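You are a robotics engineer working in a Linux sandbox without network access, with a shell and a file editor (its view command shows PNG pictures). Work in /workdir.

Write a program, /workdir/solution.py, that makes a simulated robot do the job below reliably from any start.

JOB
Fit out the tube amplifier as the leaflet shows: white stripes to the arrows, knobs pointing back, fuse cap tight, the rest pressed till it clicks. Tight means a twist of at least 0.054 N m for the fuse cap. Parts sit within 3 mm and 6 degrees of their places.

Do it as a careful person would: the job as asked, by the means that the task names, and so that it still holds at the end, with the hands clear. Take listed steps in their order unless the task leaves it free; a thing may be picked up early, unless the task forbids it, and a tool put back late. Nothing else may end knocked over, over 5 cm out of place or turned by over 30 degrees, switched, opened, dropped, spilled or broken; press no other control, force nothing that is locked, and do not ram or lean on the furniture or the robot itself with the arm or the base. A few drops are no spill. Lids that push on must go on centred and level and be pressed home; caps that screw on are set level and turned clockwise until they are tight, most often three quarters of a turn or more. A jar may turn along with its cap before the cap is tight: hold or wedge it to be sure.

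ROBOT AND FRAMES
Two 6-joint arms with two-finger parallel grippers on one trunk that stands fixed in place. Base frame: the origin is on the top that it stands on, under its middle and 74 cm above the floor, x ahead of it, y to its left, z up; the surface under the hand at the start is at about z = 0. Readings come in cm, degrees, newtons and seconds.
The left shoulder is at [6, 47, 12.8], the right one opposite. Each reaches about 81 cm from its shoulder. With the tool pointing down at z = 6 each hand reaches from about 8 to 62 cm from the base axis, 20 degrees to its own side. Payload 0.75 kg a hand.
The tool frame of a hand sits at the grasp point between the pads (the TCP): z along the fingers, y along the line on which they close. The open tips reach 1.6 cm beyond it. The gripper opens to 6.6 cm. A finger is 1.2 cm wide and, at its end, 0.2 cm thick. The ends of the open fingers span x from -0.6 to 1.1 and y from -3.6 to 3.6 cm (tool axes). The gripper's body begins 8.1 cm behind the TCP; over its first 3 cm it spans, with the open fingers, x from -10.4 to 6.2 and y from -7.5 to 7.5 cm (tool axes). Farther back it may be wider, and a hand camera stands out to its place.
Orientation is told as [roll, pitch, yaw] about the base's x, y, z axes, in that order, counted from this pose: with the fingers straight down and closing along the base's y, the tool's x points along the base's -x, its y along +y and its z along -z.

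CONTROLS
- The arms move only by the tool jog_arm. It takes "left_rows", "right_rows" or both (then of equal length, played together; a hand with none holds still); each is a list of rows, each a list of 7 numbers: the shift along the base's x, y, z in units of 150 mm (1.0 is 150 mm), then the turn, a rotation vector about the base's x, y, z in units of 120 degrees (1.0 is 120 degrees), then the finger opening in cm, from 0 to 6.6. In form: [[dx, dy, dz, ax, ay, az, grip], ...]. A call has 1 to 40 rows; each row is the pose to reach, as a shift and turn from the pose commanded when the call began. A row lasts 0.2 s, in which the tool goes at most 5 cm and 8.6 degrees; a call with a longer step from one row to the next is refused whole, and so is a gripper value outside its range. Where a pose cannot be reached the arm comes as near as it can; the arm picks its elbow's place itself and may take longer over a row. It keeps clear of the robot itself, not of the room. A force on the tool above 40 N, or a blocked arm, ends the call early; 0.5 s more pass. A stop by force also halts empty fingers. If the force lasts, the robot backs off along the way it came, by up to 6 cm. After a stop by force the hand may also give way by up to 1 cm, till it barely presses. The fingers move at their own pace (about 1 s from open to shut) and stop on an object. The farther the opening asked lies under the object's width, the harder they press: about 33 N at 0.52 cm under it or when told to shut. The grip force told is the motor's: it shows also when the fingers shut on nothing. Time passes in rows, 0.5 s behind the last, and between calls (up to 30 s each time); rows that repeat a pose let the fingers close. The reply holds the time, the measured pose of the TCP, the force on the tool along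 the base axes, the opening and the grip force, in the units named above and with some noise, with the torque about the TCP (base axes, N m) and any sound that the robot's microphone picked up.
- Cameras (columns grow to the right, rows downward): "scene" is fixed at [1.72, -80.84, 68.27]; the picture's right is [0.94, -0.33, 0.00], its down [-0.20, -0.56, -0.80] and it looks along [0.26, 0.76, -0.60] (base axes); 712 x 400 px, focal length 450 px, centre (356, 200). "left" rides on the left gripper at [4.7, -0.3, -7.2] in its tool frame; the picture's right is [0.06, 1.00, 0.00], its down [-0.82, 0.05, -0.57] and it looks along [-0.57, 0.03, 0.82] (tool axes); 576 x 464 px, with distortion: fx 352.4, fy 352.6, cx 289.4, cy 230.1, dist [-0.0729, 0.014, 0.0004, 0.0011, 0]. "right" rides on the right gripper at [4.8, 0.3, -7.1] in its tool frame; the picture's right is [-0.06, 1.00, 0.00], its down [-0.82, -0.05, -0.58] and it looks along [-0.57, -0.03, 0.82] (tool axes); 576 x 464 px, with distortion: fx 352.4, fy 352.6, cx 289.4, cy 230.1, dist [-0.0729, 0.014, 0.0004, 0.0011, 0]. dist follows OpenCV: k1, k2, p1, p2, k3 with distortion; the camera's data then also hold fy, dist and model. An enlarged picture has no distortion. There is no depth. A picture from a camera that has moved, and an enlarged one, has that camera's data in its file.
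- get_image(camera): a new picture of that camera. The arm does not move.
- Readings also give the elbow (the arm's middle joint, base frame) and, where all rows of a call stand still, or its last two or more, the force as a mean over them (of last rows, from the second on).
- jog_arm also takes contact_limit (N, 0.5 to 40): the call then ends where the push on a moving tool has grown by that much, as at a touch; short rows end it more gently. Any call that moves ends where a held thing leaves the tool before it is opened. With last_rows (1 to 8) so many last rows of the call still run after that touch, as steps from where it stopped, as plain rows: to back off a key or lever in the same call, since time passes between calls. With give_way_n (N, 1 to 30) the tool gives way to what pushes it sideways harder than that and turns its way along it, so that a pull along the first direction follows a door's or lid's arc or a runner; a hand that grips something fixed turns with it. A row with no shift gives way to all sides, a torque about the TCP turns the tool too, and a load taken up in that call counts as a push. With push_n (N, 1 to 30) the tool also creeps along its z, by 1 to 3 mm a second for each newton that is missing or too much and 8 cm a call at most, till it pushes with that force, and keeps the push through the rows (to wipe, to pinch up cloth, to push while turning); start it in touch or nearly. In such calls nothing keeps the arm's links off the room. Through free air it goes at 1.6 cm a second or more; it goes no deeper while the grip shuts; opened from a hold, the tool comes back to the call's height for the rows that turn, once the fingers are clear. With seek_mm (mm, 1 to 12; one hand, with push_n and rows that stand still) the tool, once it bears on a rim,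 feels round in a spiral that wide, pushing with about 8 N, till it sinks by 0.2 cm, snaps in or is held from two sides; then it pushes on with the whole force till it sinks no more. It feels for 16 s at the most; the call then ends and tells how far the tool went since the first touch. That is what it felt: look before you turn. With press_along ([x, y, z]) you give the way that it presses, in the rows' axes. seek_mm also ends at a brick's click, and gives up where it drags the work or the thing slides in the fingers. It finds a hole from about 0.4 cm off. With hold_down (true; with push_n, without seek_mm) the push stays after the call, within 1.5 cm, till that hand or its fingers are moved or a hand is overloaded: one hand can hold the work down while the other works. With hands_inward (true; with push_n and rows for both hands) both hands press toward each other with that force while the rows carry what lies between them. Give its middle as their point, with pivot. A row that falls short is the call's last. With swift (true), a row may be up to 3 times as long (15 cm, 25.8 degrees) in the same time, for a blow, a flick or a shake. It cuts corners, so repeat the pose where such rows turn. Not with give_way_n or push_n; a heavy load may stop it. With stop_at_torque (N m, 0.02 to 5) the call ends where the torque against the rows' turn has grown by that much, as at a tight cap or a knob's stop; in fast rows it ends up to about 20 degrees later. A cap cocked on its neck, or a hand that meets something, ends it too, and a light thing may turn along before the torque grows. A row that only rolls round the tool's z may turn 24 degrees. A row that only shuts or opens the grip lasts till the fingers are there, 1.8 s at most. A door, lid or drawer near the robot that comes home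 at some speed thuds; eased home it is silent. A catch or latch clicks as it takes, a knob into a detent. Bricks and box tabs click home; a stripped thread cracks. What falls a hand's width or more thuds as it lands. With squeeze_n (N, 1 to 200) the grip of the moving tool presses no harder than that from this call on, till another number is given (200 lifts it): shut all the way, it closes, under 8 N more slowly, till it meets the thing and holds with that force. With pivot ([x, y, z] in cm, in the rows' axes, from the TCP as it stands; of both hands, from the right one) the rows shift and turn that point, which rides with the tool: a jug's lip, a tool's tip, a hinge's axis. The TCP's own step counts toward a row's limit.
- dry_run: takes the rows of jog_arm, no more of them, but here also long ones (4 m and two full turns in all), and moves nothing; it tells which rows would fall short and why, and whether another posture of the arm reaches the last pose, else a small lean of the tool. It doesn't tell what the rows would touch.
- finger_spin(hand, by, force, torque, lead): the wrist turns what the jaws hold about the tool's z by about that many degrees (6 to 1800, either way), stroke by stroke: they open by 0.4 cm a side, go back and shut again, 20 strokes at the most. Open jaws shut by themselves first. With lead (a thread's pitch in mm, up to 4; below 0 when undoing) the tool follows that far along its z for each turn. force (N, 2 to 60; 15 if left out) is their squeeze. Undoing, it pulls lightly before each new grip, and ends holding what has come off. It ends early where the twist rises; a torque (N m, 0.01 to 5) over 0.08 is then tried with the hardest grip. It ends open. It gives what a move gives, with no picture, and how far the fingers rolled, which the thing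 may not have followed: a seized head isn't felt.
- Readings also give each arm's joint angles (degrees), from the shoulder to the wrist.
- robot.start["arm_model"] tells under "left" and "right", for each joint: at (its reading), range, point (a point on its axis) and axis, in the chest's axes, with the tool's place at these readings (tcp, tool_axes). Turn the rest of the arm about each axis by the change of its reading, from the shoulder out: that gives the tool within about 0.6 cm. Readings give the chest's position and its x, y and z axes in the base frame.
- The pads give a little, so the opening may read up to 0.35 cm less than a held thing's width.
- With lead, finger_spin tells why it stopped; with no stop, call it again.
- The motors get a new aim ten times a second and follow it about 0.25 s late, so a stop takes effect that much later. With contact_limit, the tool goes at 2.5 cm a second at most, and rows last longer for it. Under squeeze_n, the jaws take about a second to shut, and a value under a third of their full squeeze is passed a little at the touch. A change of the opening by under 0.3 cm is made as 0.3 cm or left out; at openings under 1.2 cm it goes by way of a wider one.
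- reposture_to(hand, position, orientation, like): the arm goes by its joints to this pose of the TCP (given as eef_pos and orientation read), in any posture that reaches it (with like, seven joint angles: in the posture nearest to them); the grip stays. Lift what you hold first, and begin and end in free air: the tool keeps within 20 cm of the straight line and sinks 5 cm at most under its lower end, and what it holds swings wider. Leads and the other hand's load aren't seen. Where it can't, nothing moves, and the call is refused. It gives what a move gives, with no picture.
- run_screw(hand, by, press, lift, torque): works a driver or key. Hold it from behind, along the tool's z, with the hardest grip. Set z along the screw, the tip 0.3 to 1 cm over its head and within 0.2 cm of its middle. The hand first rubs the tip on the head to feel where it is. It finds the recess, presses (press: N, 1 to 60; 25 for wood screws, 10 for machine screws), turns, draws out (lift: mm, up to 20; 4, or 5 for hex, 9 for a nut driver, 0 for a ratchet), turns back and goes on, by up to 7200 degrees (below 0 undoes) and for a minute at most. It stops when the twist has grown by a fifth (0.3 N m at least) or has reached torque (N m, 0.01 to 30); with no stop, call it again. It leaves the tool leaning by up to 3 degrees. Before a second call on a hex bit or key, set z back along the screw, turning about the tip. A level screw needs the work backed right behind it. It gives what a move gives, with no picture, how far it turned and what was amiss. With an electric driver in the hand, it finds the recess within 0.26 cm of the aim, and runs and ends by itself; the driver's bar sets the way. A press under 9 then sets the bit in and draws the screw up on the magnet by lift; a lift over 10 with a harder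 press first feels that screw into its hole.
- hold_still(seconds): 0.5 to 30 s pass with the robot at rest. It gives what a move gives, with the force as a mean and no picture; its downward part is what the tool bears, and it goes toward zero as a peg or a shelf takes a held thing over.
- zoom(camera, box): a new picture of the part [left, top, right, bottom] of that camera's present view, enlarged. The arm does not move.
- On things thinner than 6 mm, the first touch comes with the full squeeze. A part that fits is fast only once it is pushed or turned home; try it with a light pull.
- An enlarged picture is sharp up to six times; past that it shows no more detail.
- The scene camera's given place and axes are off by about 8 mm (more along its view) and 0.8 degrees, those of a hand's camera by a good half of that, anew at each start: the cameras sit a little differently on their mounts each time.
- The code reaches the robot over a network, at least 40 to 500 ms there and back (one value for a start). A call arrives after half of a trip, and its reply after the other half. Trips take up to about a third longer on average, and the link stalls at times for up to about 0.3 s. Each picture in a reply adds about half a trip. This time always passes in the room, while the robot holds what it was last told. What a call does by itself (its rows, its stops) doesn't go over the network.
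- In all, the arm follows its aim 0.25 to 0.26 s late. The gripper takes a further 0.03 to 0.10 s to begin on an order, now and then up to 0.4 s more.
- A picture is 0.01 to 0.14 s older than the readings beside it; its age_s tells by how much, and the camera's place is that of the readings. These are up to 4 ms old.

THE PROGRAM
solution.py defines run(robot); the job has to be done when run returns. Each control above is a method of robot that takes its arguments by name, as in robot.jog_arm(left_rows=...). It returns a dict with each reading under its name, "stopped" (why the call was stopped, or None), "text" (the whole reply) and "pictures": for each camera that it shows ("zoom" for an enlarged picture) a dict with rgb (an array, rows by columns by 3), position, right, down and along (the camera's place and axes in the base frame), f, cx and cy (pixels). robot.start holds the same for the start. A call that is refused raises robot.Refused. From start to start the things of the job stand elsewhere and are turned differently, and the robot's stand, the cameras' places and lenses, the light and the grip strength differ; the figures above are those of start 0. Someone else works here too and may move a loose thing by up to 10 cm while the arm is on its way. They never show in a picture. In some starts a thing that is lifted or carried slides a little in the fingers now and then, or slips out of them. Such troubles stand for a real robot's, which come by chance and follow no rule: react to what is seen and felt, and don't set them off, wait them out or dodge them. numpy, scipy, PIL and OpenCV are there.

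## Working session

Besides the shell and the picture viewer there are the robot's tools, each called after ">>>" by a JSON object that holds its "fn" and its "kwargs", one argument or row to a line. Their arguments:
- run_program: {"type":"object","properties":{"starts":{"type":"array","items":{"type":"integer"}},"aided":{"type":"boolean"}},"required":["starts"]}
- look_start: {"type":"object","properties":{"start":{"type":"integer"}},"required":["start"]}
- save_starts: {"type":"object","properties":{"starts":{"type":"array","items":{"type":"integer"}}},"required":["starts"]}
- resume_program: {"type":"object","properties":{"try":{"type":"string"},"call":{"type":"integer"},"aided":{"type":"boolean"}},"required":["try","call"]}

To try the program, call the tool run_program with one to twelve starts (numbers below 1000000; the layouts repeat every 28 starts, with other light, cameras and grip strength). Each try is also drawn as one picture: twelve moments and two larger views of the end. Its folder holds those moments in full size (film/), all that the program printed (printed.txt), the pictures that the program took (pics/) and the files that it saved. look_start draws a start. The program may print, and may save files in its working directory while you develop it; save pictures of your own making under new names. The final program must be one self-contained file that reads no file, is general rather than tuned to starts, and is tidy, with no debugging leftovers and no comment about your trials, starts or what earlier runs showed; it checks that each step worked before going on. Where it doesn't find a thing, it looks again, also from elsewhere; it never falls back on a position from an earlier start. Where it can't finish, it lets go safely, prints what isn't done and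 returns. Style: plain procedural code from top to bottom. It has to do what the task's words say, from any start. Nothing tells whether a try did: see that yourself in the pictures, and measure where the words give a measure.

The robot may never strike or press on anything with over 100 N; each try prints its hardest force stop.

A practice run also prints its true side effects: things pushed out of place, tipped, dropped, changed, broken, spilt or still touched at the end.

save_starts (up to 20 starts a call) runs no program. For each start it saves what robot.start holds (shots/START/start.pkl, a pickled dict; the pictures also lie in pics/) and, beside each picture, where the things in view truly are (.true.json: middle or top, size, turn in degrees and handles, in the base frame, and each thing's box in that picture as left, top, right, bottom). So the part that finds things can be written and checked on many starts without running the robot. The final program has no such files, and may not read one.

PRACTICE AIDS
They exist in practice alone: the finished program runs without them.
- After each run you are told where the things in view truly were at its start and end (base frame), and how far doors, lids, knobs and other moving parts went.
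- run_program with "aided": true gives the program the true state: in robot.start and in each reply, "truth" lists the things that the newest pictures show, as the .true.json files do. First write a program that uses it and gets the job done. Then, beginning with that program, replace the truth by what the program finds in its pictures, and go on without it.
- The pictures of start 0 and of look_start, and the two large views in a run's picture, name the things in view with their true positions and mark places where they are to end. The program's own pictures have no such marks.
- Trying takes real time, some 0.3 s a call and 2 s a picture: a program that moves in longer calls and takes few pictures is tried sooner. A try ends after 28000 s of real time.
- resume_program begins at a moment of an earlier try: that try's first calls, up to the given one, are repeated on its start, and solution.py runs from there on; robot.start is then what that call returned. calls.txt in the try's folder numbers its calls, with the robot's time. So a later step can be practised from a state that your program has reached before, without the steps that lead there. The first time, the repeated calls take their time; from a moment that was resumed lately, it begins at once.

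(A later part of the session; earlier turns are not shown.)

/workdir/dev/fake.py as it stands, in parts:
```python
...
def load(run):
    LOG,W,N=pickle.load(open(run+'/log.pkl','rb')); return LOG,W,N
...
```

View /workdir/runs/062_start313/film.png

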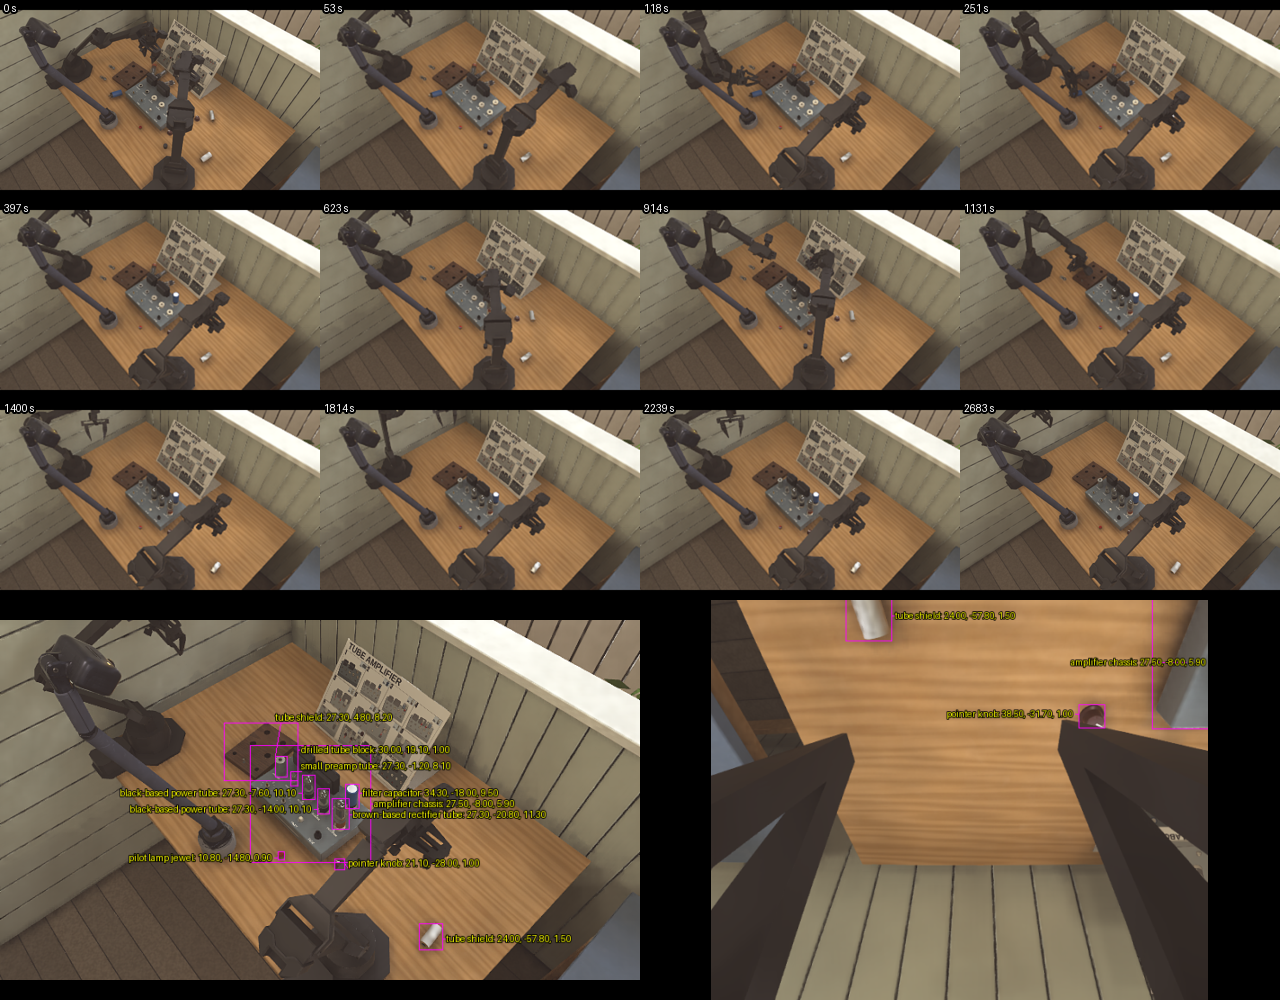

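View /workdir/view/b.png

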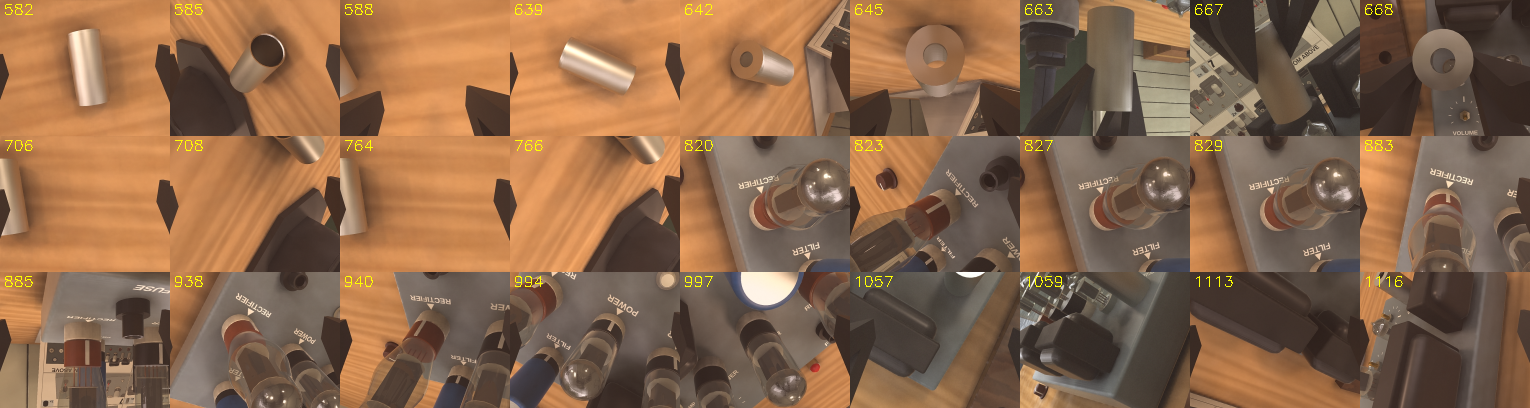

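View /workdir/view/a.png

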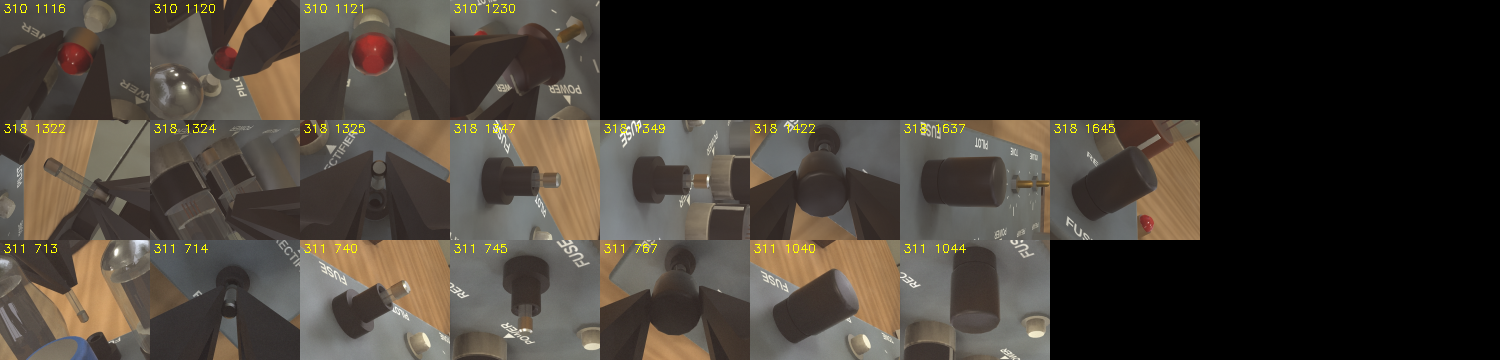

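```bash
cd /workdir; cat src/07_finding.py
```

```text
# ---------------------------------------------------------------- finding things by their colours
# A colour is told as log(red / green), log(green / blue) and log(brightness), each less that of the wood.

MATERIALS = {
    'ground': ((0, -0.015, -0.1), (0.045, 0.045, 0.3)),
    'block': ((0, -0.135, -0.45), (0.05, 0.055, 0.25)),
    'deck': ((-0.265, -0.335, -0.1), (0.035, 0.045, 0.25)),
    'paper': ((-0.18, -0.22, -0.1), (0.07, 0.08, 0.5)),
    'blue': ((-0.42, -0.62, -0.28), (0.1, 0.12, 0.3)),
    'black': ((-0.12, -0.2, -0.7), (0.065, 0.075, 0.2)),
    'brown': ((0.19, -0.1, -0.32), (0.07, 0.07, 0.25)),
    'glass': ((-0.16, -0.22, -0.2), (0.055, 0.065, 0.2)),
    'silver': ((-0.2, -0.31, 0.28), (0.08, 0.11, 0.25)),
    'maroon': ((0.04, -0.2, -0.58), (0.06, 0.06, 0.25)),
    'red': ((0.75, -0.2, -0.45), (0.2, 0.1, 0.3)),
    'wine': ((0.5, -0.25, -0.8), (0.2, 0.1, 0.25)),
}
LAYER = {material: layer for layer, material in enumerate(MATERIALS)}


def colours(picture):
    red, green, blue = cv2.split(np.log(cv2.GaussianBlur(picture['rgb'].astype(np.float32), (0, 0), 0.8) + 4))
    brightness = (red + green + blue) / 3
    return cv2.merge([red - green, green - blue - 0.13 * brightness, brightness])


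def learn_wood(hand, pictures):
    """Note the table's colour as this hand's camera shows it."""
    spots = np.c_[(*grid(np.arange(12, 45, 1.5), np.arange(-45, 45, 1.5), [0]),)]
    seen = []
    for picture in pictures:
        if picture['hand'] == hand:
            pixels = project(picture, spots)
            seen.append(sample(colours(picture), pixels[inside(picture, pixels)]))
    seen = np.vstack(seen)
    world[hand]['wood'] = np.median(seen[seen[:, 1] > np.percentile(seen[:, 1], 75)], 0)


def against_wood(picture, on_top, material):
    """The picture's colours less that of the table's wood, as told by the wood in it and by a top of another material."""
    image, wood = colours(picture), world[picture['hand']]['wood']
    some = (image[::4, ::4] - on_top[::4, ::4, None] * np.array(MATERIALS[material][0])).reshape(-1, 3)
    for reach in (0.15, 0.08):
        alike = length(some[:, :2] - wood[:2]) < reach
        wood = np.median(some[alike], 0) if alike.mean() > 0.02 else np.r_[wood[:2], np.median(some[:, 2])]
    return image - wood.astype(np.float32)


def solid_mask(picture, solid):
    """Pixels covered by a box or a cylinder."""
    if solid['round']:
        angle, z = grid(np.arange(0, 360, 30) * DEG, np.linspace(-1, 1, 5))
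        corners = np.c_[np.cos(angle), np.sin(angle), z]
    else:
        corners = np.c_[(*grid(*[np.linspace(-1, 1, 5)] * 3),)]
    return outline_mask(picture, np.c_[apply(solid['pose'], corners * solid['half']), np.zeros(len(corners))], 0.2)


def weigh_colours(picture, hidden_by, top=None, material='block'):
    """For each pixel and material, from -100 to 100, how much it looks like it; 0 where the view is blocked.

    On the solid `top`, its material counts as bare ground, as the table's wood does.
    """
    on_top = np.zeros(picture['rgb'].shape[:2], bool) if top is None else solid_mask(picture, top)
    image = against_wood(picture, on_top, material)
    likeness = [np.exp(-0.5 * np.square((image - np.float32(mean)) / np.float32(spread)).sum(-1))
                for mean, spread in MATERIALS.values()]
    likeness[0] = np.where(on_top, np.maximum(likeness[0], likeness[LAYER[material]]), likeness[0])
    rivals = [0.01] + [2 * likeness[0] + 0.02] * (len(likeness) - 1)
    evidence = np.stack([200 * own / (own + rival) - 100 for own, rival in zip(likeness, rivals)], -1).astype(np.int8)
    hidden = robot_mask(picture).copy()
    for solid in hidden_by:
        hidden |= solid_mask(picture, solid)
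    hidden[[0, -1]] = hidden[:, [0, -1]] = True
    evidence[hidden] = 0
    return dict(picture, evidence=evidence, open=~hidden, solids=list(hidden_by))


def pattern(patches, halo):
    """Patches as arrays, with a halo of bare ground at the given distance round the outline."""
    places, normals, areas, materials = (np.array(column) for column in zip(*patches))
    known = np.array([material is not None for material in materials])
    around = np.arange(len(places) if halo else 0)
    layers = np.array([LAYER[material] for material in materials[known]] + [LAYER['ground']] * len(around))
    return {'places': np.float32(np.vstack([places[known], (places + halo * normals)[around]])),
            'normals': np.float32(np.vstack([normals[known], normals[around]])),
            'areas': np.float32(np.r_[areas[known], areas[around]]),
            'layers': layers, 'halo': np.arange(len(layers)) >= known.sum()}


def nearest_pixels(view, pixels):
    return np.moveaxis(np.clip(pixels + 0.5, 0, np.array(view['open'].shape[::-1]) - 1).astype(int), -1, 0)


def agreement(model, poses, views):
    """For each pose, from -1 to 1, how well the views bear out a pattern; it tends to 0 where little is seen."""
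    total, seen, best_seen = np.zeros((3, len(poses), 2))
    sides = np.float32(np.c_[model['layers'] > 0, model['layers'] == 0])
    for view in views:
        near = np.flatnonzero(inside(view, project(view, poses[:, :3, 3]), -model.get('reach', 30)))
        for some in np.array_split(near, len(near) // 1000 + 1):
            local = np.float32(inverse(view['pose']) @ poses[some])
            places = apply(local, model['places']).astype(np.float32)
            facing = -(unit(places) * (model['normals'] @ np.swapaxes(local[:, :3, :3], 1, 2))).sum(-1)
            weight = model['areas'] * np.where(model['halo'], np.maximum(1 - 3 * np.abs(facing), 0), np.maximum(facing, 0))
            whole = weight @ sides + 1e-9
            columns, rows = nearest_pixels(view, project(view, places, np.eye(4, dtype=np.float32)))
            total[some] += (weight * view['evidence'][rows, columns, model['layers']]) @ sides / whole / 100
            share = (weight * view['open'][rows, columns]) @ sides / whole
            seen[some] += share
            best_seen[some] = np.maximum(best_seen[some], share)
    return np.sort(total / (seen + 0.15) * np.minimum(best_seen / model['least_seen'], 1), 1) @ [0.7, 0.3]


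def best_pose(model, poses, views, middle=(0, 0, 0), step=0.5):
    """The best of the poses after sliding and turning it on its top for a better fit, and its agreement."""
    if len(poses) == 0:
        return None, -1
    poses = poses[np.argsort(-agreement(model, poses, views))[:6]]
    for spread in step * 0.65 ** np.arange(6):
        poses = poses[np.arange(120) % len(poses)]
        x, y, spin = RANDOM.normal(0, spread, (3, len(poses))) * (np.arange(len(poses)) >= 6)
        centre = shift(*apply(poses, middle).T)
        poses = shift(x, y, 0) @ centre @ turn(Z, 0.1 * spin / step) @ inverse(centre) @ poses
        scores = agreement(model, poses, views)
        poses = poses[np.argsort(-scores)[:6]]
    return poses[0], scores.max()


def placed(spots, headings):
    """Poses at each of the spots, turned to each of the headings."""
    return (shift(*spots.T)[:, None] @ turn(Z, headings)).reshape(-1, 4, 4)


def block_solid(pose):
    return box(pose @ shift(0, 0, BLOCK_TOP / 2), (*BLOCK_HALF, BLOCK_TOP / 2))


def find_block(views):
    """The pose of the drilled block, and from -1 to 1 how much of its top shows its colour."""
    xs, ys, near = np.arange(-5, world['back'], 0.2), np.arange(-55, 60, 0.2), np.arange(-12, 12.1, 0.2)
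    evidence = standing_out(np.c_[(*grid(xs, ys, [BLOCK_TOP]),)], views, ['block']).reshape(len(xs), -1)
    found = []
    for angle in np.arange(0, 180) * DEG:
        top = distance_to(block_solid(turn(Z, angle)), np.c_[(*grid(near, near, [1]),)]).reshape(len(near), -1)
        top = np.clip(0.5 - top / 0.4, 0, 1)
        scores = cv2.filter2D(evidence, -1, top / top.sum(), borderType=cv2.BORDER_CONSTANT)
        row, column = np.unravel_index(scores.argmax(), scores.shape)
        found.append((shift(xs[row], ys[column], 0) @ turn(Z, angle), scores.max()))
    return max(found, key=lambda one: one[1])


def find_leaflet(views):
    """The pose of the leaflet's lower edge, and its agreement."""
    up, sheet, along = (0, 0, 1), turn(Y, LEAFLET_LEAN), np.linspace(-20, 20, 15)
    patches = [(apply(sheet, (0, y, z)), -sheet[:3, X], 1, 'paper') for y, z in zip(*grid(along, (0.6, 2, 5)))]
    patches += [((x, y, 0), up, 1, 'ground') for x, y in zip(*grid((-0.7, -2), along))]
    patches += [((x, y, 0), up, 1, 'ground') for x, y in zip(*grid((0, 0.5), (-26, -24, -22, 22, 24, 26)))]
    spots = np.c_[(*grid(np.arange(34, 68), np.arange(-27, 28, 3), [0]),)]
    model = dict(pattern(patches, 0), reach=200, least_seen=0.3)
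    return best_pose(model, placed(spots, np.arange(-15, 16, 3) * DEG), views, step=1.0)


def standing_out(spots, views, materials):
    """For each spot, from -1 to 1, how much the views show one of the materials there."""
    total, seen = np.zeros(len(spots)), np.zeros(len(spots))
    for view in views:
        columns, rows = nearest_pixels(view, project(view, spots))
        total += view['evidence'][rows, columns][:, [LAYER[material] for material in materials]].max(1) / 100
        seen += view['open'][rows, columns]
    return total / (seen + 0.25)


def find_resting(kind, views, spots):
    """For each way in which a part can rest over one of the spots, its likeliest pose and that pose's agreement."""
    least_seen, found = (0.7, 0.35) if over_deck(spots).any() else (0.9, 0.6), []
    spots = spots + np.outer(over_deck(spots), (0, 0, DECK))
    spots = spots[gap_at(spots + (0, 0, 0.5), views[0]['solids']) > 0.3]
    on_block = distance_to(block_solid(world['block']), spots + (0, 0, 1)) < 0
    tops = spots + np.outer(on_block, (0, 0, BLOCK_TOP))
    ways = [(way, tops[~on_block] if way[Z, Z] > 0.99 else tops) for way in rest_poses(kind)]
    for way, tops in ways + [(np.eye(4), tops[on_block])]:  # a part that stands on the block has its pins in a hole
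        lying = abs(way[Z, Z]) < 0.99
        patches = surface_of(kind, lying)
        materials = {material for *_, material in patches} - {None}
        tops = tops[standing_out(tops + apply(way, middle_of(kind)), views, materials) > 0.05]
        poses = placed(tops, np.arange(0, 360, 15 if lying else 360) * DEG) @ way
        found.append(best_pose(dict(pattern(patches, 0.55), least_seen=least_seen), poses, views, middle_of(kind)))
    return [(pose, fit) for pose, fit in found if pose is not None]


def usual(kind, pose):
    """Whether a part rests as such parts mostly do: the short ones upright, the long ones lying."""
    return (pose[..., Z, Z] > 0.99) == (kind in SHORT_PARTS)
```

```bash
cd /workdir; cat src/09_setup.py src/10_looking.py
```

```text
# ---------------------------------------------------------------- getting ready

OVERVIEW = np.array([(24, 42), (46, 36), (46, 10), (26, 20), (26, 2), (6, 4), (8, 22), (16, 32)])  # the left camera's aims
CHASSIS_VIEWS = 8  # pictures for calibrating each arm


def wipe_slate():
    """Forget what was heard and what was tried for the last part."""
    world.update(clicked=False, tried=[], misses=[], berth=0.8)


def begin(robot):
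    """Start from the robot's own figures and from a table on which anything may stand."""
    world.clear()
    world.update(robot=robot, parts=[], calibrated=False, back=62, grasps={}, passes={}, marks=deck_marks(draw_deck()))
    world.update(lost={}, in_vain={kind: [] for kind in OUTLINES})
    wipe_slate()
    world['fixtures'] = [box(shift(32, 0, 7), (26, 45, 7)), leaflet_solid(shift(40, 0, 0), 45)]
    for hand in HANDS:
        world[hand] = dict(base=np.eye(4), fingers=np.eye(4), offset=np.zeros(6), lead=np.zeros(6), strain=np.zeros(6),
                           told_shift=np.zeros(3), grip=OPEN, trail=[], lens=robot.start['pictures'][hand])
    take_readings(robot.start)
    for hand in HANDS:
        arm = world[hand]
        arm['mount'] = arm['told_mount'] = inverse(tool_pose(hand)) @ told_camera_pose(arm['lens'])


def leaflet_solid(foot, half_width):
    """The leaning leaflet, from the pose of its lower edge (x pointing away from the robot)."""
    return box(foot @ turn(Y, LEAFLET_LEAN) @ shift(1, 0, 15), (1, half_width, 15.5))


def look_down_on(hand, target, distance):
    """Bring a hand's camera over a place, as squarely as it can; tells whether it could."""
    slant, azimuth, roll, nearer = grid(np.arange(0, 41, 10) * DEG, np.arange(0, 360, 45) * DEG,
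                                        np.arange(0, 360, 20) * DEG, (0, 7))
    index, q = viewpoints(hand, cameras_looking(target, distance - nearer, slant, azimuth, roll))
    if len(index) > 0:
        travel(hand, q[np.argmin(8 * slant[index] + 0.5 * nearer[index] + length(q - world[hand]['q']) + length(q - REST))])
    return len(index) > 0


def photograph_table(scatter):
    """Pictures of the whole table, and of where parts got away; `scatter` moves the viewpoints, for another look."""
    pictures = []
    for hand in HANDS:
        rest(hand)
    for hand, side in zip(HANDS, (1, -1)):
        aims = [((x, side * y, 0), 37) for x, y in OVERVIEW + RANDOM.uniform(-scatter, scatter, OVERVIEW.shape)]
        for target, distance in aims + [(place, 27) for place in world['lost'].values() if side * place[Y] > -15]:
            if look_down_on(hand, target, distance):
                pictures.append(take_picture(hand))
        rest(hand)
    return pictures


def photograph_chassis(hand):
    """Pictures of the deck in postures that differ as much as they can."""
    slant, azimuth, roll, distance = RANDOM.uniform((0, 0, 0, 22), (52 * DEG, 2 * np.pi, 2 * np.pi, 36), (4000, 4)).T
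    target = apply(world['chassis'], (0, -3, DECK))
    cameras = cameras_looking(target, distance, slant, azimuth, roll)
    cameras = cameras[apply(inverse(world['chassis']), cameras[:, :3, 3])[:, Y] < 8]
    q = viewpoints(hand, cameras, margin=3)[1]
    q = q[(joint_margin(q) > 6 * DEG) & (q[:, 4] > 25 * DEG) & (q[:, 1] > -42 * DEG)]  # leaning back, an arm has slack
    if len(q) < CHASSIS_VIEWS:
        raise Setback(f'the {hand} camera cannot get round the chassis')
    weights, chosen = np.array([3, 2, 1.5, 1, 1.5, 0.7]), [q[0]]
    while len(chosen) < CHASSIS_VIEWS:
        chosen.append(q[length((q[:, None] - chosen) * weights).min(1).argmax()])
    pictures = []
    while chosen:
        travel(hand, chosen.pop(length(np.array(chosen) - world[hand]['q']).argmin()))
        pictures.append(take_picture(hand))
    travel(hand, REST)
    return pictures


def sightings_in(pictures):
    """Each picture that shows marks of the deck, with their places and their pixels."""
    found = [(picture, read_marks(picture, inverse(world['chassis']) @ picture['pose'])) for picture in pictures]
    return [(picture, marks[1], marks[2]) for picture, marks in found if marks is not None]


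def follow_chassis():
    """Look whether the chassis has been shifted, and move it and the parts on it to where it is; gives the pictures."""
    pictures, before = [], world['chassis']
    for hand in HANDS:
        if load_of(hand) is None:
            for along in (-7, 7):
                if look_down_on(hand, apply(before, (along, -7, DECK)), 28):
                    pictures.append(take_picture(hand))
            rest(hand)
    if not sightings_in(pictures) and (found := find_chassis(pictures)) is not None:
        world['chassis'] = found
    sightings, rough = sightings_in(pictures), world['chassis']

    def moved(step):
        return rough @ shift(step[X], step[Y], 0) @ turn(Z, 3 * DEG * step[Z])

    def residuals(step):
        misses = [project(picture, apply(moved(step), places)) - pixels for picture, places, pixels in sightings]
        return np.concatenate(misses).ravel()

    world['chassis'] = moved(solve(residuals, 3)[0]) if sightings else before
    print('  chassis', [len(places) for _, places, _ in sightings], dif(before, world['chassis']))  # DEBUG
    for part in world['parts']:
        if part['job']:
            part['pose'] = world['chassis'] @ inverse(before) @ part['pose']
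    return pictures


def find_fingertips(hand, pictures):
    """Move the hand's tool frame to where its camera shows the middle between the open fingers."""
    arm = world[hand]
    image = np.percentile([picture['rgb'].mean(2) for picture in pictures], 75, axis=0).astype(np.float32)

    def edge(x, y, places, way):
        points = np.stack(np.broadcast_arrays(x, y, FINGER_TIP), -1)
        light = cv2.GaussianBlur(sample(image, project(arm['lens'], points, arm['mount'])).mean(1), (0, 0), 3).ravel()
        return places[(way * np.gradient(light)).argmax()]

    xs, ys, tips = np.arange(0.3, 1.4, 0.01), np.arange(2.8, 3.8, 0.01), []
    for side in (-1, 1):
        y = side * edge(np.linspace(0.25, 0.5, 6), side * ys[:, None], ys, -1)
        tips.append((edge(xs[:, None], y + side * np.linspace(0.1, 0.25, 6), xs, 1) - 0.7, y, 0))
    arm['fingers'] = shift(*np.mean(tips, 0))
    arm['mount'] = inverse(arm['fingers']) @ arm['mount']


def relate_camera(hand, pictures):
    """Split the told places of a hand's camera into a mount on the tool and a fixed shift in the base frame."""
    tools = links(hand, np.array([picture['read'] for picture in pictures]))[2]
    places = np.array([picture['position'] for picture in pictures]) - tools[:, :3, 3]
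    system = np.vstack([np.c_[tool[:3, :3], np.eye(3)] for tool in tools] + [0.15 * np.eye(6)[3:]])
    values = np.linalg.lstsq(system, np.r_[places.ravel(), 0, 0, 0], rcond=None)[0]
    world[hand]['told_mount'][:3, 3], world[hand]['told_shift'] = values[:3], values[3:]


def calibrate_on_chassis(overview):
    """Find the chassis and calibrate both arms on it; the overview pictures get their true poses."""
    world['chassis'] = find_chassis(overview)
    if world['chassis'] is None:
        raise Setback('the chassis is not to be seen')
    pictures = photograph_chassis('left') + photograph_chassis('right') + overview
    by_hand = {hand: [picture for picture in pictures if picture['hand'] == hand] for hand in HANDS}
    for hand in HANDS:
        relate_camera(hand, by_hand[hand])
    for calibrating in (True, True, False):
        for picture in pictures:
            place_picture(picture)
        if calibrating:
            sightings = sightings_in(pictures)
            misfit = calibrate(sightings)
    if misfit > 0.8 or min(sum(picture['hand'] == hand for picture, _, _ in sightings) for hand in HANDS) < 6:
        raise Setback('the pictures of the chassis do not fit together')
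    world['calibrated'] = True
    for hand in HANDS:
        find_fingertips(hand, by_hand[hand])
        learn_wood(hand, overview)
        print(hand, world[hand]['told_mount'][:3, 3], world[hand]['told_shift'], world[hand]['fingers'][:3, 3])  # DEBUG
    print(f'calibrated on {len(sightings)} pictures to {misfit:.2f} px')  # DEBUG


# ---------------------------------------------------------------- looking for parts

TABLE_SPOTS = np.c_[(*grid(np.arange(-4, 66, 0.7), np.arange(-55, 55, 0.7), [0]),)]
SEARCH_ORDER = ('capacitor', 'rectifier', 'power', 'shield', 'preamp', 'jewel', 'knob', 'cap', 'fuse')  # the plainest first
UNKNOWN, KNOWN, CHECKED = range(3)  # where a part's mark is; checked means seen in the fingers that hold it now


def new_part(kind, pose):
    return {'kind': kind, 'pose': pose, 'holder': None, 'in_tool': None, 'job': None, 'mark': UNKNOWN}


def loose_parts():
    return [part for part in world['parts'] if part['job'] is None]


def held_parts():
    return [part for part in world['parts'] if part['holder'] is not None]


def fitted_solids():
    return [solid for part in world['parts'] if part['job'] for solid in part_solids(part['kind'], part['pose'])]


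def standing_solids():
    """What hides the table: the robot's stand, the chassis with what is on it, and the leaflet."""
    leaflet = leaflet_solid(world['leaflet'] @ shift(-0.5, 0, 0), 23.5)
    return robot_stand() + chassis_solids(world['chassis']) + fitted_solids() + [leaflet]


def beyond_table(views):
    """Which of the table's spots lie past its right or its front edge, where whole rows of them show no wood."""
    wood = standing_out(TABLE_SPOTS, views, ['ground']).reshape(len(np.unique(TABLE_SPOTS[:, X])), -1)
    edges = []
    for axis, rows in ((X, wood.mean(1)), (Y, wood.mean(0))):
        places = np.unique(TABLE_SPOTS[:, axis])
        edges.append(places[np.argmax(rows > -0.1)] + 2 * (rows[0] <= -0.1))
    return (TABLE_SPOTS[:, :2] < edges).any(1)


def weigh_views(pictures, on_deck, neighbours=()):
    """The pictures, weighed for a search of the deck or else of the table and the block."""
    body, *fittings = chassis_solids(world['chassis'])
    hidden_by = robot_stand() + fittings + fitted_solids() if on_deck else standing_solids()
    top = (body, 'deck') if on_deck else (block_solid(world['block']), 'block')
    return [weigh_colours(picture, [*hidden_by, *neighbours], *top) for picture in pictures]


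def likely_poses(kind, views, spots, last_places):
    """Poses of a part over the spots and how likely: less where it was sought in vain or far from where it got away."""
    doubts, least = np.zeros(len(spots)) + sum(length((spots - place)[:, :2]) < 3 for place in world['in_vain'][kind]), 0.3
    if kind in world['lost']:
        away = np.min([length((spots - place)[:, :2]) for place in [world['lost'][kind], *last_places]], 0)
        doubts, least = doubts + np.digitize(away, (10, 22)), 0.12
    return [(pose, fit * 0.7 ** count) for count in np.unique(doubts)
            for pose, fit in find_resting(kind, views, spots[doubts == count]) if fit > least]


def fuse_in_block():
    """The fuse's pose in its hole, where it is hard to see from afar: sure, unless a close look has just failed there."""
    ends = world['block'] @ shift([-7.6, 7.6], 0, 0.4)
    pose = ends[length(ends[:, :3, 3]).argmin()]
    return pose, all(length(place[:2] - pose[:2, 3]) > 1 for place in world['in_vain']['fuse'][-1:])


def survey(pictures):
    """Find the leaflet, the block and all the parts that are still loose; one that is hidden keeps its last place."""
    hidden_by = robot_stand() + chassis_solids(world['chassis']) + fitted_solids()
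    views = [weigh_colours(picture, hidden_by) for picture in pictures]
    (leaflet, leaflet_fit), (block, block_fit) = find_leaflet(views), find_block(views)
    if leaflet_fit < 0.3 or block_fit < 0.15:
        raise Setback('the leaflet or the block is not to be seen')
    earlier, fitted = loose_parts(), [part for part in world['parts'] if part['job']]
    world.update(leaflet=leaflet, block=block, back=leaflet[X, 3] + LEAFLET_DEPTH, parts=fitted)
    world['fixtures'] = [leaflet_solid(leaflet, 22), block_solid(block)]
    missing = [job[0] for job in JOBS if all(part['job'] != job for part in world['parts'])]
    views = weigh_views(pictures, on_deck=False)
    deck_views = weigh_views(pictures, on_deck=True) if set(missing) & set(world['lost']) else []
    behind, aside, _ = apply(inverse(leaflet), TABLE_SPOTS).T
    spots = TABLE_SPOTS[(behind < np.where(np.abs(aside) < 24, 0, LEAFLET_DEPTH - 6)) & ~beyond_table(views)]
    for kind in sorted(missing, key=SEARCH_ORDER.index):
        last = [part['pose'] for part in earlier if part['kind'] == kind
                and gap_at(apply(part['pose'], middle_of(kind)), surroundings()) > 0.5]
        places = [pose[:3, 3] for pose in last
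                  if all(length((pose[:3, 3] - place)[:2]) > 5 for place in world['in_vain'][kind])]
        found = [(pose, 0) for pose in last] + likely_poses(kind, views, spots[~over_deck(spots)], places)
        found += likely_poses(kind, deck_views, spots[over_deck(spots)], places) if kind in world['lost'] else []
        found += [fuse_in_block()] if kind == 'fuse' else []
        if found:
            pose = max(found, key=lambda one: one[1] + 0.1 * usual(kind, one[0]))[0]
            world['parts'].append(new_part(kind, pose))
            for view in views + deck_views:
                covered = outline_mask(view, carry(pose, part_balls(kind)), 0.3)
                view['evidence'][covered], view['open'][covered] = 0, False
                view['solids'] += part_solids(kind, pose)


def direction(slant, azimuth):
    return (turn(Z, azimuth) @ turn(Y, slant))[..., :3, Z]


def view_part(hand, part, wished, earlier=(), border=1.0):
    """An enlarged picture of a part from as near to one of the wished directions as can be, unlike the earlier ones."""
    kind, pose = part['kind'], pose_of(part)
    target, balls = apply(pose, middle_of(kind)), arm_balls(OTHER[hand])
    slant, azimuth, distance = grid(np.arange(0, 101, 10) * DEG, np.arange(0, 360, 15) * DEG, (19, 26, 36))
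    ways = direction(slant, azimuth)
    heights = np.linspace(max(outline(kind)[0][0], 0), outline(kind)[0][-1], 6)
    points = apply(pose, np.outer(heights, (0, 0, 1)))
    sights = unit((target + ways * distance[:, None])[:, None] - points)
    along = ((balls[:, :3] - points[:, None]) * sights[:, :, None]).sum(-1)
    aside = np.square(balls[:, :3] - points[:, None]).sum(-1) - along ** 2
    blocked = ((aside < np.square(balls[:, 3] + 0.5)) & (along > 0.3) & (along < distance[:, None, None])).any(-1)
    rays = points[:, None] + sights[:, :, None] * np.linspace(1.5, distance - 2, 24).T[:, None, :, None]
    blocked |= gap_at(rays, surroundings(without=[part])).min(-1) < 0.6
    cost = 2.5 * angle_between(ways[:, None], np.reshape(wished, (-1, 3))).min(1) + 4 * blocked.mean(1) + 0.03 * distance
    for picture in earlier:
        cost += 10 * np.maximum(np.abs(ways @ unit(picture['pose'][:3, 3] - target)) - 0.55, 0)
    eye, roll = grid(np.arange(len(ways)), np.arange(0, 360, 30) * DEG)
    cameras = cameras_looking(target, distance[eye], slant[eye], azimuth[eye], roll)
    q, ok = joints_for(hand, cameras @ inverse(world[hand]['mount']))
    q = q[ok][np.argsort((cost[eye] + 0.15 * length(q - world[hand]['q']))[ok])]
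    for some in np.array_split(q, len(q) // 150 + 1):
        for goal in some[clearance(hand, some, surroundings(), OPEN) > 2][:2]:
            way = find_way(hand, world[hand]['q'], goal)
            if way is not None:
                follow(hand, way)
                return take_picture(hand, target, size_of(kind) + border)
    raise Setback(f'the {hand} camera cannot get a view of the {kind}')


def rest(hand):
    """Take an empty hand out of the way, with its fingers open."""
    if np.abs(world[hand]['q'] - REST).max() > 5 * DEG:
        travel(hand, REST)
    if world[hand]['grip'] < OPEN:
        set_fingers(hand, OPEN)


def ring_of_directions(slant, pose=np.eye(4)):
    return direction(slant, np.arange(0, 360, 10) * DEG) @ pose[:3, :3].T


def nearest_hand(part):
    """The hand on whose side a part is, once the other one is out of its way."""
    hand = 'left' if part['pose'][Y, 3] > 0 else 'right'
    rest(OTHER[hand])
    if world[hand]['grip'] < OPEN:
        rest(hand)
    return hand


def poses_like(kind, pose):
    """The poses that a part's colours do not tell from this one: the thin fuse shifted, a short lying part swung round."""
    if kind == 'fuse':
        return shift(*grid((-0.5, 0, 0.5), (-0.5, 0, 0.5), [0])) @ pose
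    middle = shift(*apply(pose, middle_of(kind)))
    swings = TURNS if kind in SHORT_PARTS and kind in world['lost'] and abs(pose[Z, Z]) < 0.9 else np.zeros(1)
    return middle @ turn(Z, swings) @ inverse(middle) @ pose


def fit_resting(part, pictures, solids):
    """The pose in which close pictures show a part to rest, about where it was thought to be."""
    kind, middle, guesses = part['kind'], apply(part['pose'], middle_of(part['kind'])), [(part['pose'], 0)]
    if kind != 'fuse' or kind in world['lost']:
        neighbours = [s for other in world['parts'] if other is not part for s in part_solids(other['kind'], other['pose'])]
        near = (length(TABLE_SPOTS[:, :2] - middle[:2]) < 2.2) & (over_deck(TABLE_SPOTS) == over_deck(middle))
        guesses += find_resting(kind, weigh_views(pictures, over_deck(middle), neighbours), TABLE_SPOTS[near])
    fits = [(*fit_either_way(kind, like, pictures, free_on_top(0.25), solids), max(colour, 0))
            for guess, colour in guesses for like in poses_like(kind, guess)]
    pose, fit, colour = max(fits, key=lambda one: one[1] + 0.4 * one[2] + 0.08 * usual(kind, one[0]))
    if fit + 0.4 * min(colour, 0.45) < 0.64:
        world['in_vain'][kind].append(middle)
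        if part['in_tool'] is not None or len(world['in_vain'][kind]) > 1:  # it may have toppled and rolled off
            forget(part)
        raise Setback(f'the {kind} is no longer where it was seen')
    print('  rest fit', round(fit, 2), truth_of(dict(part, pose=pose)))  # DEBUG
    return pose


def measure_resting(part):
    """Look closely at a part that rests somewhere: whether it is still there, just how it lies, where its mark is."""
    kind, solids, hand = part['kind'], surroundings(without=[part]), nearest_hand(part)
    lying, ends = abs(part['pose'][Z, Z]) < 0.9, np.outer((1, -1), part['pose'][:3, Z])
    pictures = [view_part(hand, part, ring_of_directions(0 if lying else 35 * DEG), border=2.5)]
    wished = unit(ends + (0, 0, 1)) if kind in BORES and lying else ring_of_directions(45 * DEG)
    pictures.append(view_part(hand, part, wished, pictures, border=2.5))
    pose = fit_resting(part, pictures, solids)
    lying, ends = abs(pose[Z, Z]) < 0.9, np.outer((1, -1), pose[:3, Z])
    for _ in range(2 if kind in BORES else 0):
        if abs(right_end_up(kind, pose, pictures)) < 0.03:
            pictures.append(view_part(hand, part, unit(ends + (0, 0, 0.7)), border=2.5))
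    if kind in BORES and right_end_up(kind, pose, pictures) < 0:
        pose = turned_over(kind, pose)
    part.update(pose=pose, mark=UNKNOWN)
    wished = unit(np.outer((-1, 1), pose[:3, Y]) + (0, 0, 0.8)) if lying else ring_of_directions(55 * DEG)
    for _ in range(3 if kind in MARKS else 0):
        angle = find_mark(kind, pose, pictures, solids)
        if angle is not None:
            part.update(pose=pose @ turn(Z, angle), mark=KNOWN)
            break
        pictures.append(view_part(hand, part, wished, pictures))


def photograph_held(part):
    """Close pictures of a held part, two from the free hand and one from its own, as if taken all at once."""
    kind, holder, pose = part['kind'], part['holder'], pose_of(part)
    hand, slant = OTHER[holder], (45 if kind == 'knob' else 80) * DEG
    if world[hand]['grip'] < OPEN:
        set_fingers(hand, OPEN)
    beside_mark = direction(slant, np.array([-35, 35]) * DEG) @ pose[:3, :3].T
    pictures = [view_part(hand, part, beside_mark if kind in MARKS else ring_of_directions(slant, pose))]
    pictures.append(view_part(hand, part, ring_of_directions(slant, pose), pictures))
    pictures.append(take_picture(holder, apply(pose, middle_of(kind)), size_of(kind) + 1))
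    rest(hand)
    for picture in pictures:
        picture['pose'] = tool_pose(holder) @ inverse(tool_pose(holder, picture['stance'][holder][0])) @ picture['pose']
    return pictures


def slipped_poses(part):
    """The poses to which a held part can have swung and slid without leaving the pads."""
    swing, slide = grid(np.arange(-80, 81, 20) * DEG, np.arange(-2, 3) * min(1.3, 0.4 * size_of(part['kind'])))
    in_tool = shift(*PADS) @ turn(Y, swing) @ shift(*-PADS) @ part['in_tool'] @ shift(0, 0, slide)
    held_at = apply(inverse(in_tool), PADS)[:, Z]
    return tool_pose(part['holder']) @ in_tool[(held_at > -0.6) & (held_at < outline(part['kind'])[0][-1] + 0.6)]


def fit_held(part, pictures, solids):
    """The pose in which pictures show a held part: about where it was or, if that fits badly, wherever it has slipped."""
    kind, tool = part['kind'], tool_pose(part['holder'])
    pose, fit = fit_either_way(kind, pose_of(part), pictures, free_in_fingers(tool, 0.25), solids)
    if fit < (0.72 if kind in SHORT_PARTS else 0.62):
        fits = [fit_edges(kind, guess, pictures, free_in_fingers(tool, 0.5), solids) for guess in slipped_poses(part)]
        slipped, better_fit = max(fits, key=lambda one: one[1] - 0.02 * length(difference(pose_of(part), one[0])))
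        print('  wide', round(fit, 2), round(better_fit, 2), dif(pose, slipped))  # DEBUG
        if better_fit > fit + 0.03:
            pose, fit = fit_either_way(kind, slipped, pictures, free_in_fingers(tool, 0.25), solids)
    if fit < 0.4:
        raise Setback(f'the {kind} is not to be made out in the fingers')
    return pose


def measure_held(part):
    """Note how a held part sits in the fingers; one that has slipped far is looked at again where it is now."""
    kind, solids = part['kind'], surroundings()
    for _ in range(3):
        pictures, thought = photograph_held(part), pose_of(part)
        pose = fit_held(part, pictures, solids)
        angle = find_mark(kind, pose, pictures, solids, 60 * DEG) if kind in MARKS else None
        part['in_tool'] = inverse(tool_pose(part['holder'])) @ pose @ turn(Z, angle or 0)
        part['mark'] = part['mark'] if angle is None else CHECKED
        print('  held', angle and round(angle / DEG, 1), dif(thought, pose), truth_of(part))  # DEBUG
        if length(apply(pose, middle_of(kind)) - apply(thought, middle_of(kind))) < 1.2:
            break


def measure_standing(part):
    """Look at a part that has been left in its seat and note how it stands; tells whether it is there."""
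    kind, solids, hand = part['kind'], surroundings(without=[part]), nearest_hand(part)
    wished, pictures = ring_of_directions((45 if kind == 'knob' else 65) * DEG), []
    for _ in range(4):
        pictures.append(view_part(hand, part, wished, pictures))
        pose, fit = fit_edges(kind, part['pose'], pictures[-2:], np.diag([2 * DEG, 2 * DEG, 0, 0.1, 0.1, 0.3]), solids)
        if fit > 0.4 and len(pictures) > 1:
            part['pose'] = pose @ turn(Z, kind in MARKS and find_mark(kind, pose, pictures, solids) or 0)
            print('  stands', round(fit, 2), dif(seat_of(part['job']), part['pose']), truth_of(part))  # DEBUG
            return True
    return False
```

```bash
cd /workdir; ls shots | sort -n | tr '\n' ' '; echo; ls shots/$(ls shots | sort -n | head -1); ls dev; grep -n "TABLE_SPOTS\|TABLE_LEFT\|beyond_table" src/*.py | cut -c1-190; cat > dev/tops.py <<'E'
"""top views of the table from the scene camera"""
import sys,glob,pickle,cv2,numpy as np
I=[]
for s in sys.argv[1:]:
    p=pickle.load(open(f'/workdir/shots/{s}/start.pkl','rb'))['pictures']['scene']
    xs,ys=np.arange(85,-30,-.6),np.arange(85,-95,-.6)
    P=np.stack(np.broadcast_arrays(xs[:,None],ys[None,:],0.),-1)-p['position']
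    z=P@p['along']; u=P@p['right']/z*p['f']+p['cx']; v=P@p['down']/z*p['f']+p['cy']
    im=cv2.remap(np.ascontiguousarray(p['rgb'][...,::-1]),u.astype('f'),v.astype('f'),1)
    px=lambda x,y:(int((85-y)/.6),int((85-x)/.6))
    cv2.rectangle(im,px(66,55),px(-4,-55),(0,255,255),1); cv2.rectangle(im,px(66,65),px(-14,-65),(255,0,255),1)
    cv2.putText(im,s,(3,14),0,.5,(0,255,0),1); I.append(im)
I+=[0*I[0]]*(-len(I)%5); cv2.imwrite('/workdir/view/a.png',np.vstack([np.hstack(I[i:i+5]) for i in range(0,len(I),5)]))
E
rm -f view/a.png; python3 dev/tops.py $(seq 0 27)
```

```text
0 1 2 3 4 5 6 7 8 9 10 11 12 13 14 15 16 17 18 19 20 21 22 23 24 25 26 27 28 29 30 31 32 33 34 35 36 37 38 39 
pics
start.pkl
build.sh
closeups.pkl
data.py
dl.py
e1.py
e10.py
e11.py
e12.py
e13.py
e14.py
e2.py
e20.py
e21.py
e22.py
e23.py
e24.py
e25.py
e26.py
e27.py
e3.py
e4.py
e5.py
e6.py
e7.py
e8.py
e9.py
ed.py
ep.py
fake.py
fit.pkl
fit2.pkl
keepedge.pkl
keepout.pkl
kin.py
lags.pkl
lay.py
lib.py
lib0.py
lint.py
mont.py
mt.py
p1.py
plot.py
pm.py
reepisode.py
res.pkl
seatpics.py
series.pkl
sfm.pkl
sfm.py
sfm2.pkl
sfm3.pkl
sumr.py
t1.py
t10.py
t100.py
t101.py
t102.py
t103.py
t104.py
t105.py
t106.py
t107.py
t108.py
t109.py
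t11.py
t110.py
t111.py
t112.py
t113.py
t114.py
t115.py
t116.py
t117.py
t118.py
t119.py
t12.py
t120.py
t121.py
t13.py
t14.py
t15.py
t16.py
t17.py
t18.py
t19.py
t2.py
t20.py
t21.py
t22.py
t23.py
t24.py
t25.py
t26.py
t27.py
t28.py
t29.py
t3.py
t30.py
t31.py
t32.py
t33.py
t34.py
t35.py
t36.py
t37.py
t38.py
t39.py
t4.py
t40.py
t41.py
t42.py
t43.py
t44.py
t45.py
t46.py
t47.py
t48.py
t49.py
t5.py
t50.py
t51.py
t52.py
t53.py
t54.py
t55.py
t56.py
t57.py
t58.py
t59.py
t6.py
t60.py
t61.py
t62.py
t63.py
t64.py
t65.py
t66.py
t67.py
t68.py
t69.py
t7.py
t70.py
t71.py
t72.py
t73.py
t74.py
t75.py
t76.py
t77.py
t78.py
t79.py
t8.py
t80.py
t81.py
t82.py
t83.py
t84.py
t85.py
t86.py
t87.py
t88.py
t89.py
t9.py
t90.py
t91.py
t92.py
t93.py
t94.py
t95.py
t96.py
t97.py
t98.py
t99.py
tl.py
truthworld.py
viz.py
wrap.py
x2.py
xlib.py
src/02_space.py:12:TABLE_LEFT = 59  # a wall may stand right behind this edge
src/02_space.py:134:        walls = np.min([world['back'] - balls[..., X], TABLE_LEFT - balls[..., Y], balls[..., Z]], 0) - balls[..., 3]
src/10_looking.py:3:TABLE_SPOTS = np.c_[(*grid(np.arange(-4, 66, 0.7), np.arange(-55, 55, 0.7), [0]),)]
src/10_looking.py:30:def beyond_table(views):
src/10_looking.py:32:    wood = standing_out(TABLE_SPOTS, views, ['ground']).reshape(len(np.unique(TABLE_SPOTS[:, X])), -1)
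src/10_looking.py:35:        places = np.unique(TABLE_SPOTS[:, axis])
src/10_looking.py:37:    return (TABLE_SPOTS[:, :2] < edges).any(1)
src/10_looking.py:78:    behind, aside, _ = apply(inverse(leaflet), TABLE_SPOTS).T
src/10_looking.py:79:    spots = TABLE_SPOTS[(behind < np.where(np.abs(aside) < 24, 0, LEAFLET_DEPTH - 6)) & ~beyond_table(views)]
src/10_looking.py:166:        near = (length(TABLE_SPOTS[:, :2] - middle[:2]) < 2.2) & (over_deck(TABLE_SPOTS) == over_deck(middle))
src/10_looking.py:167:        guesses += find_resting(kind, weigh_views(pictures, over_deck(middle), neighbours), TABLE_SPOTS[near])
src/12_handling.py:95:    spots = TABLE_SPOTS[(np.abs(TABLE_SPOTS[:, :2] - (27, 0)) < (23, 32)).all(1)]
```

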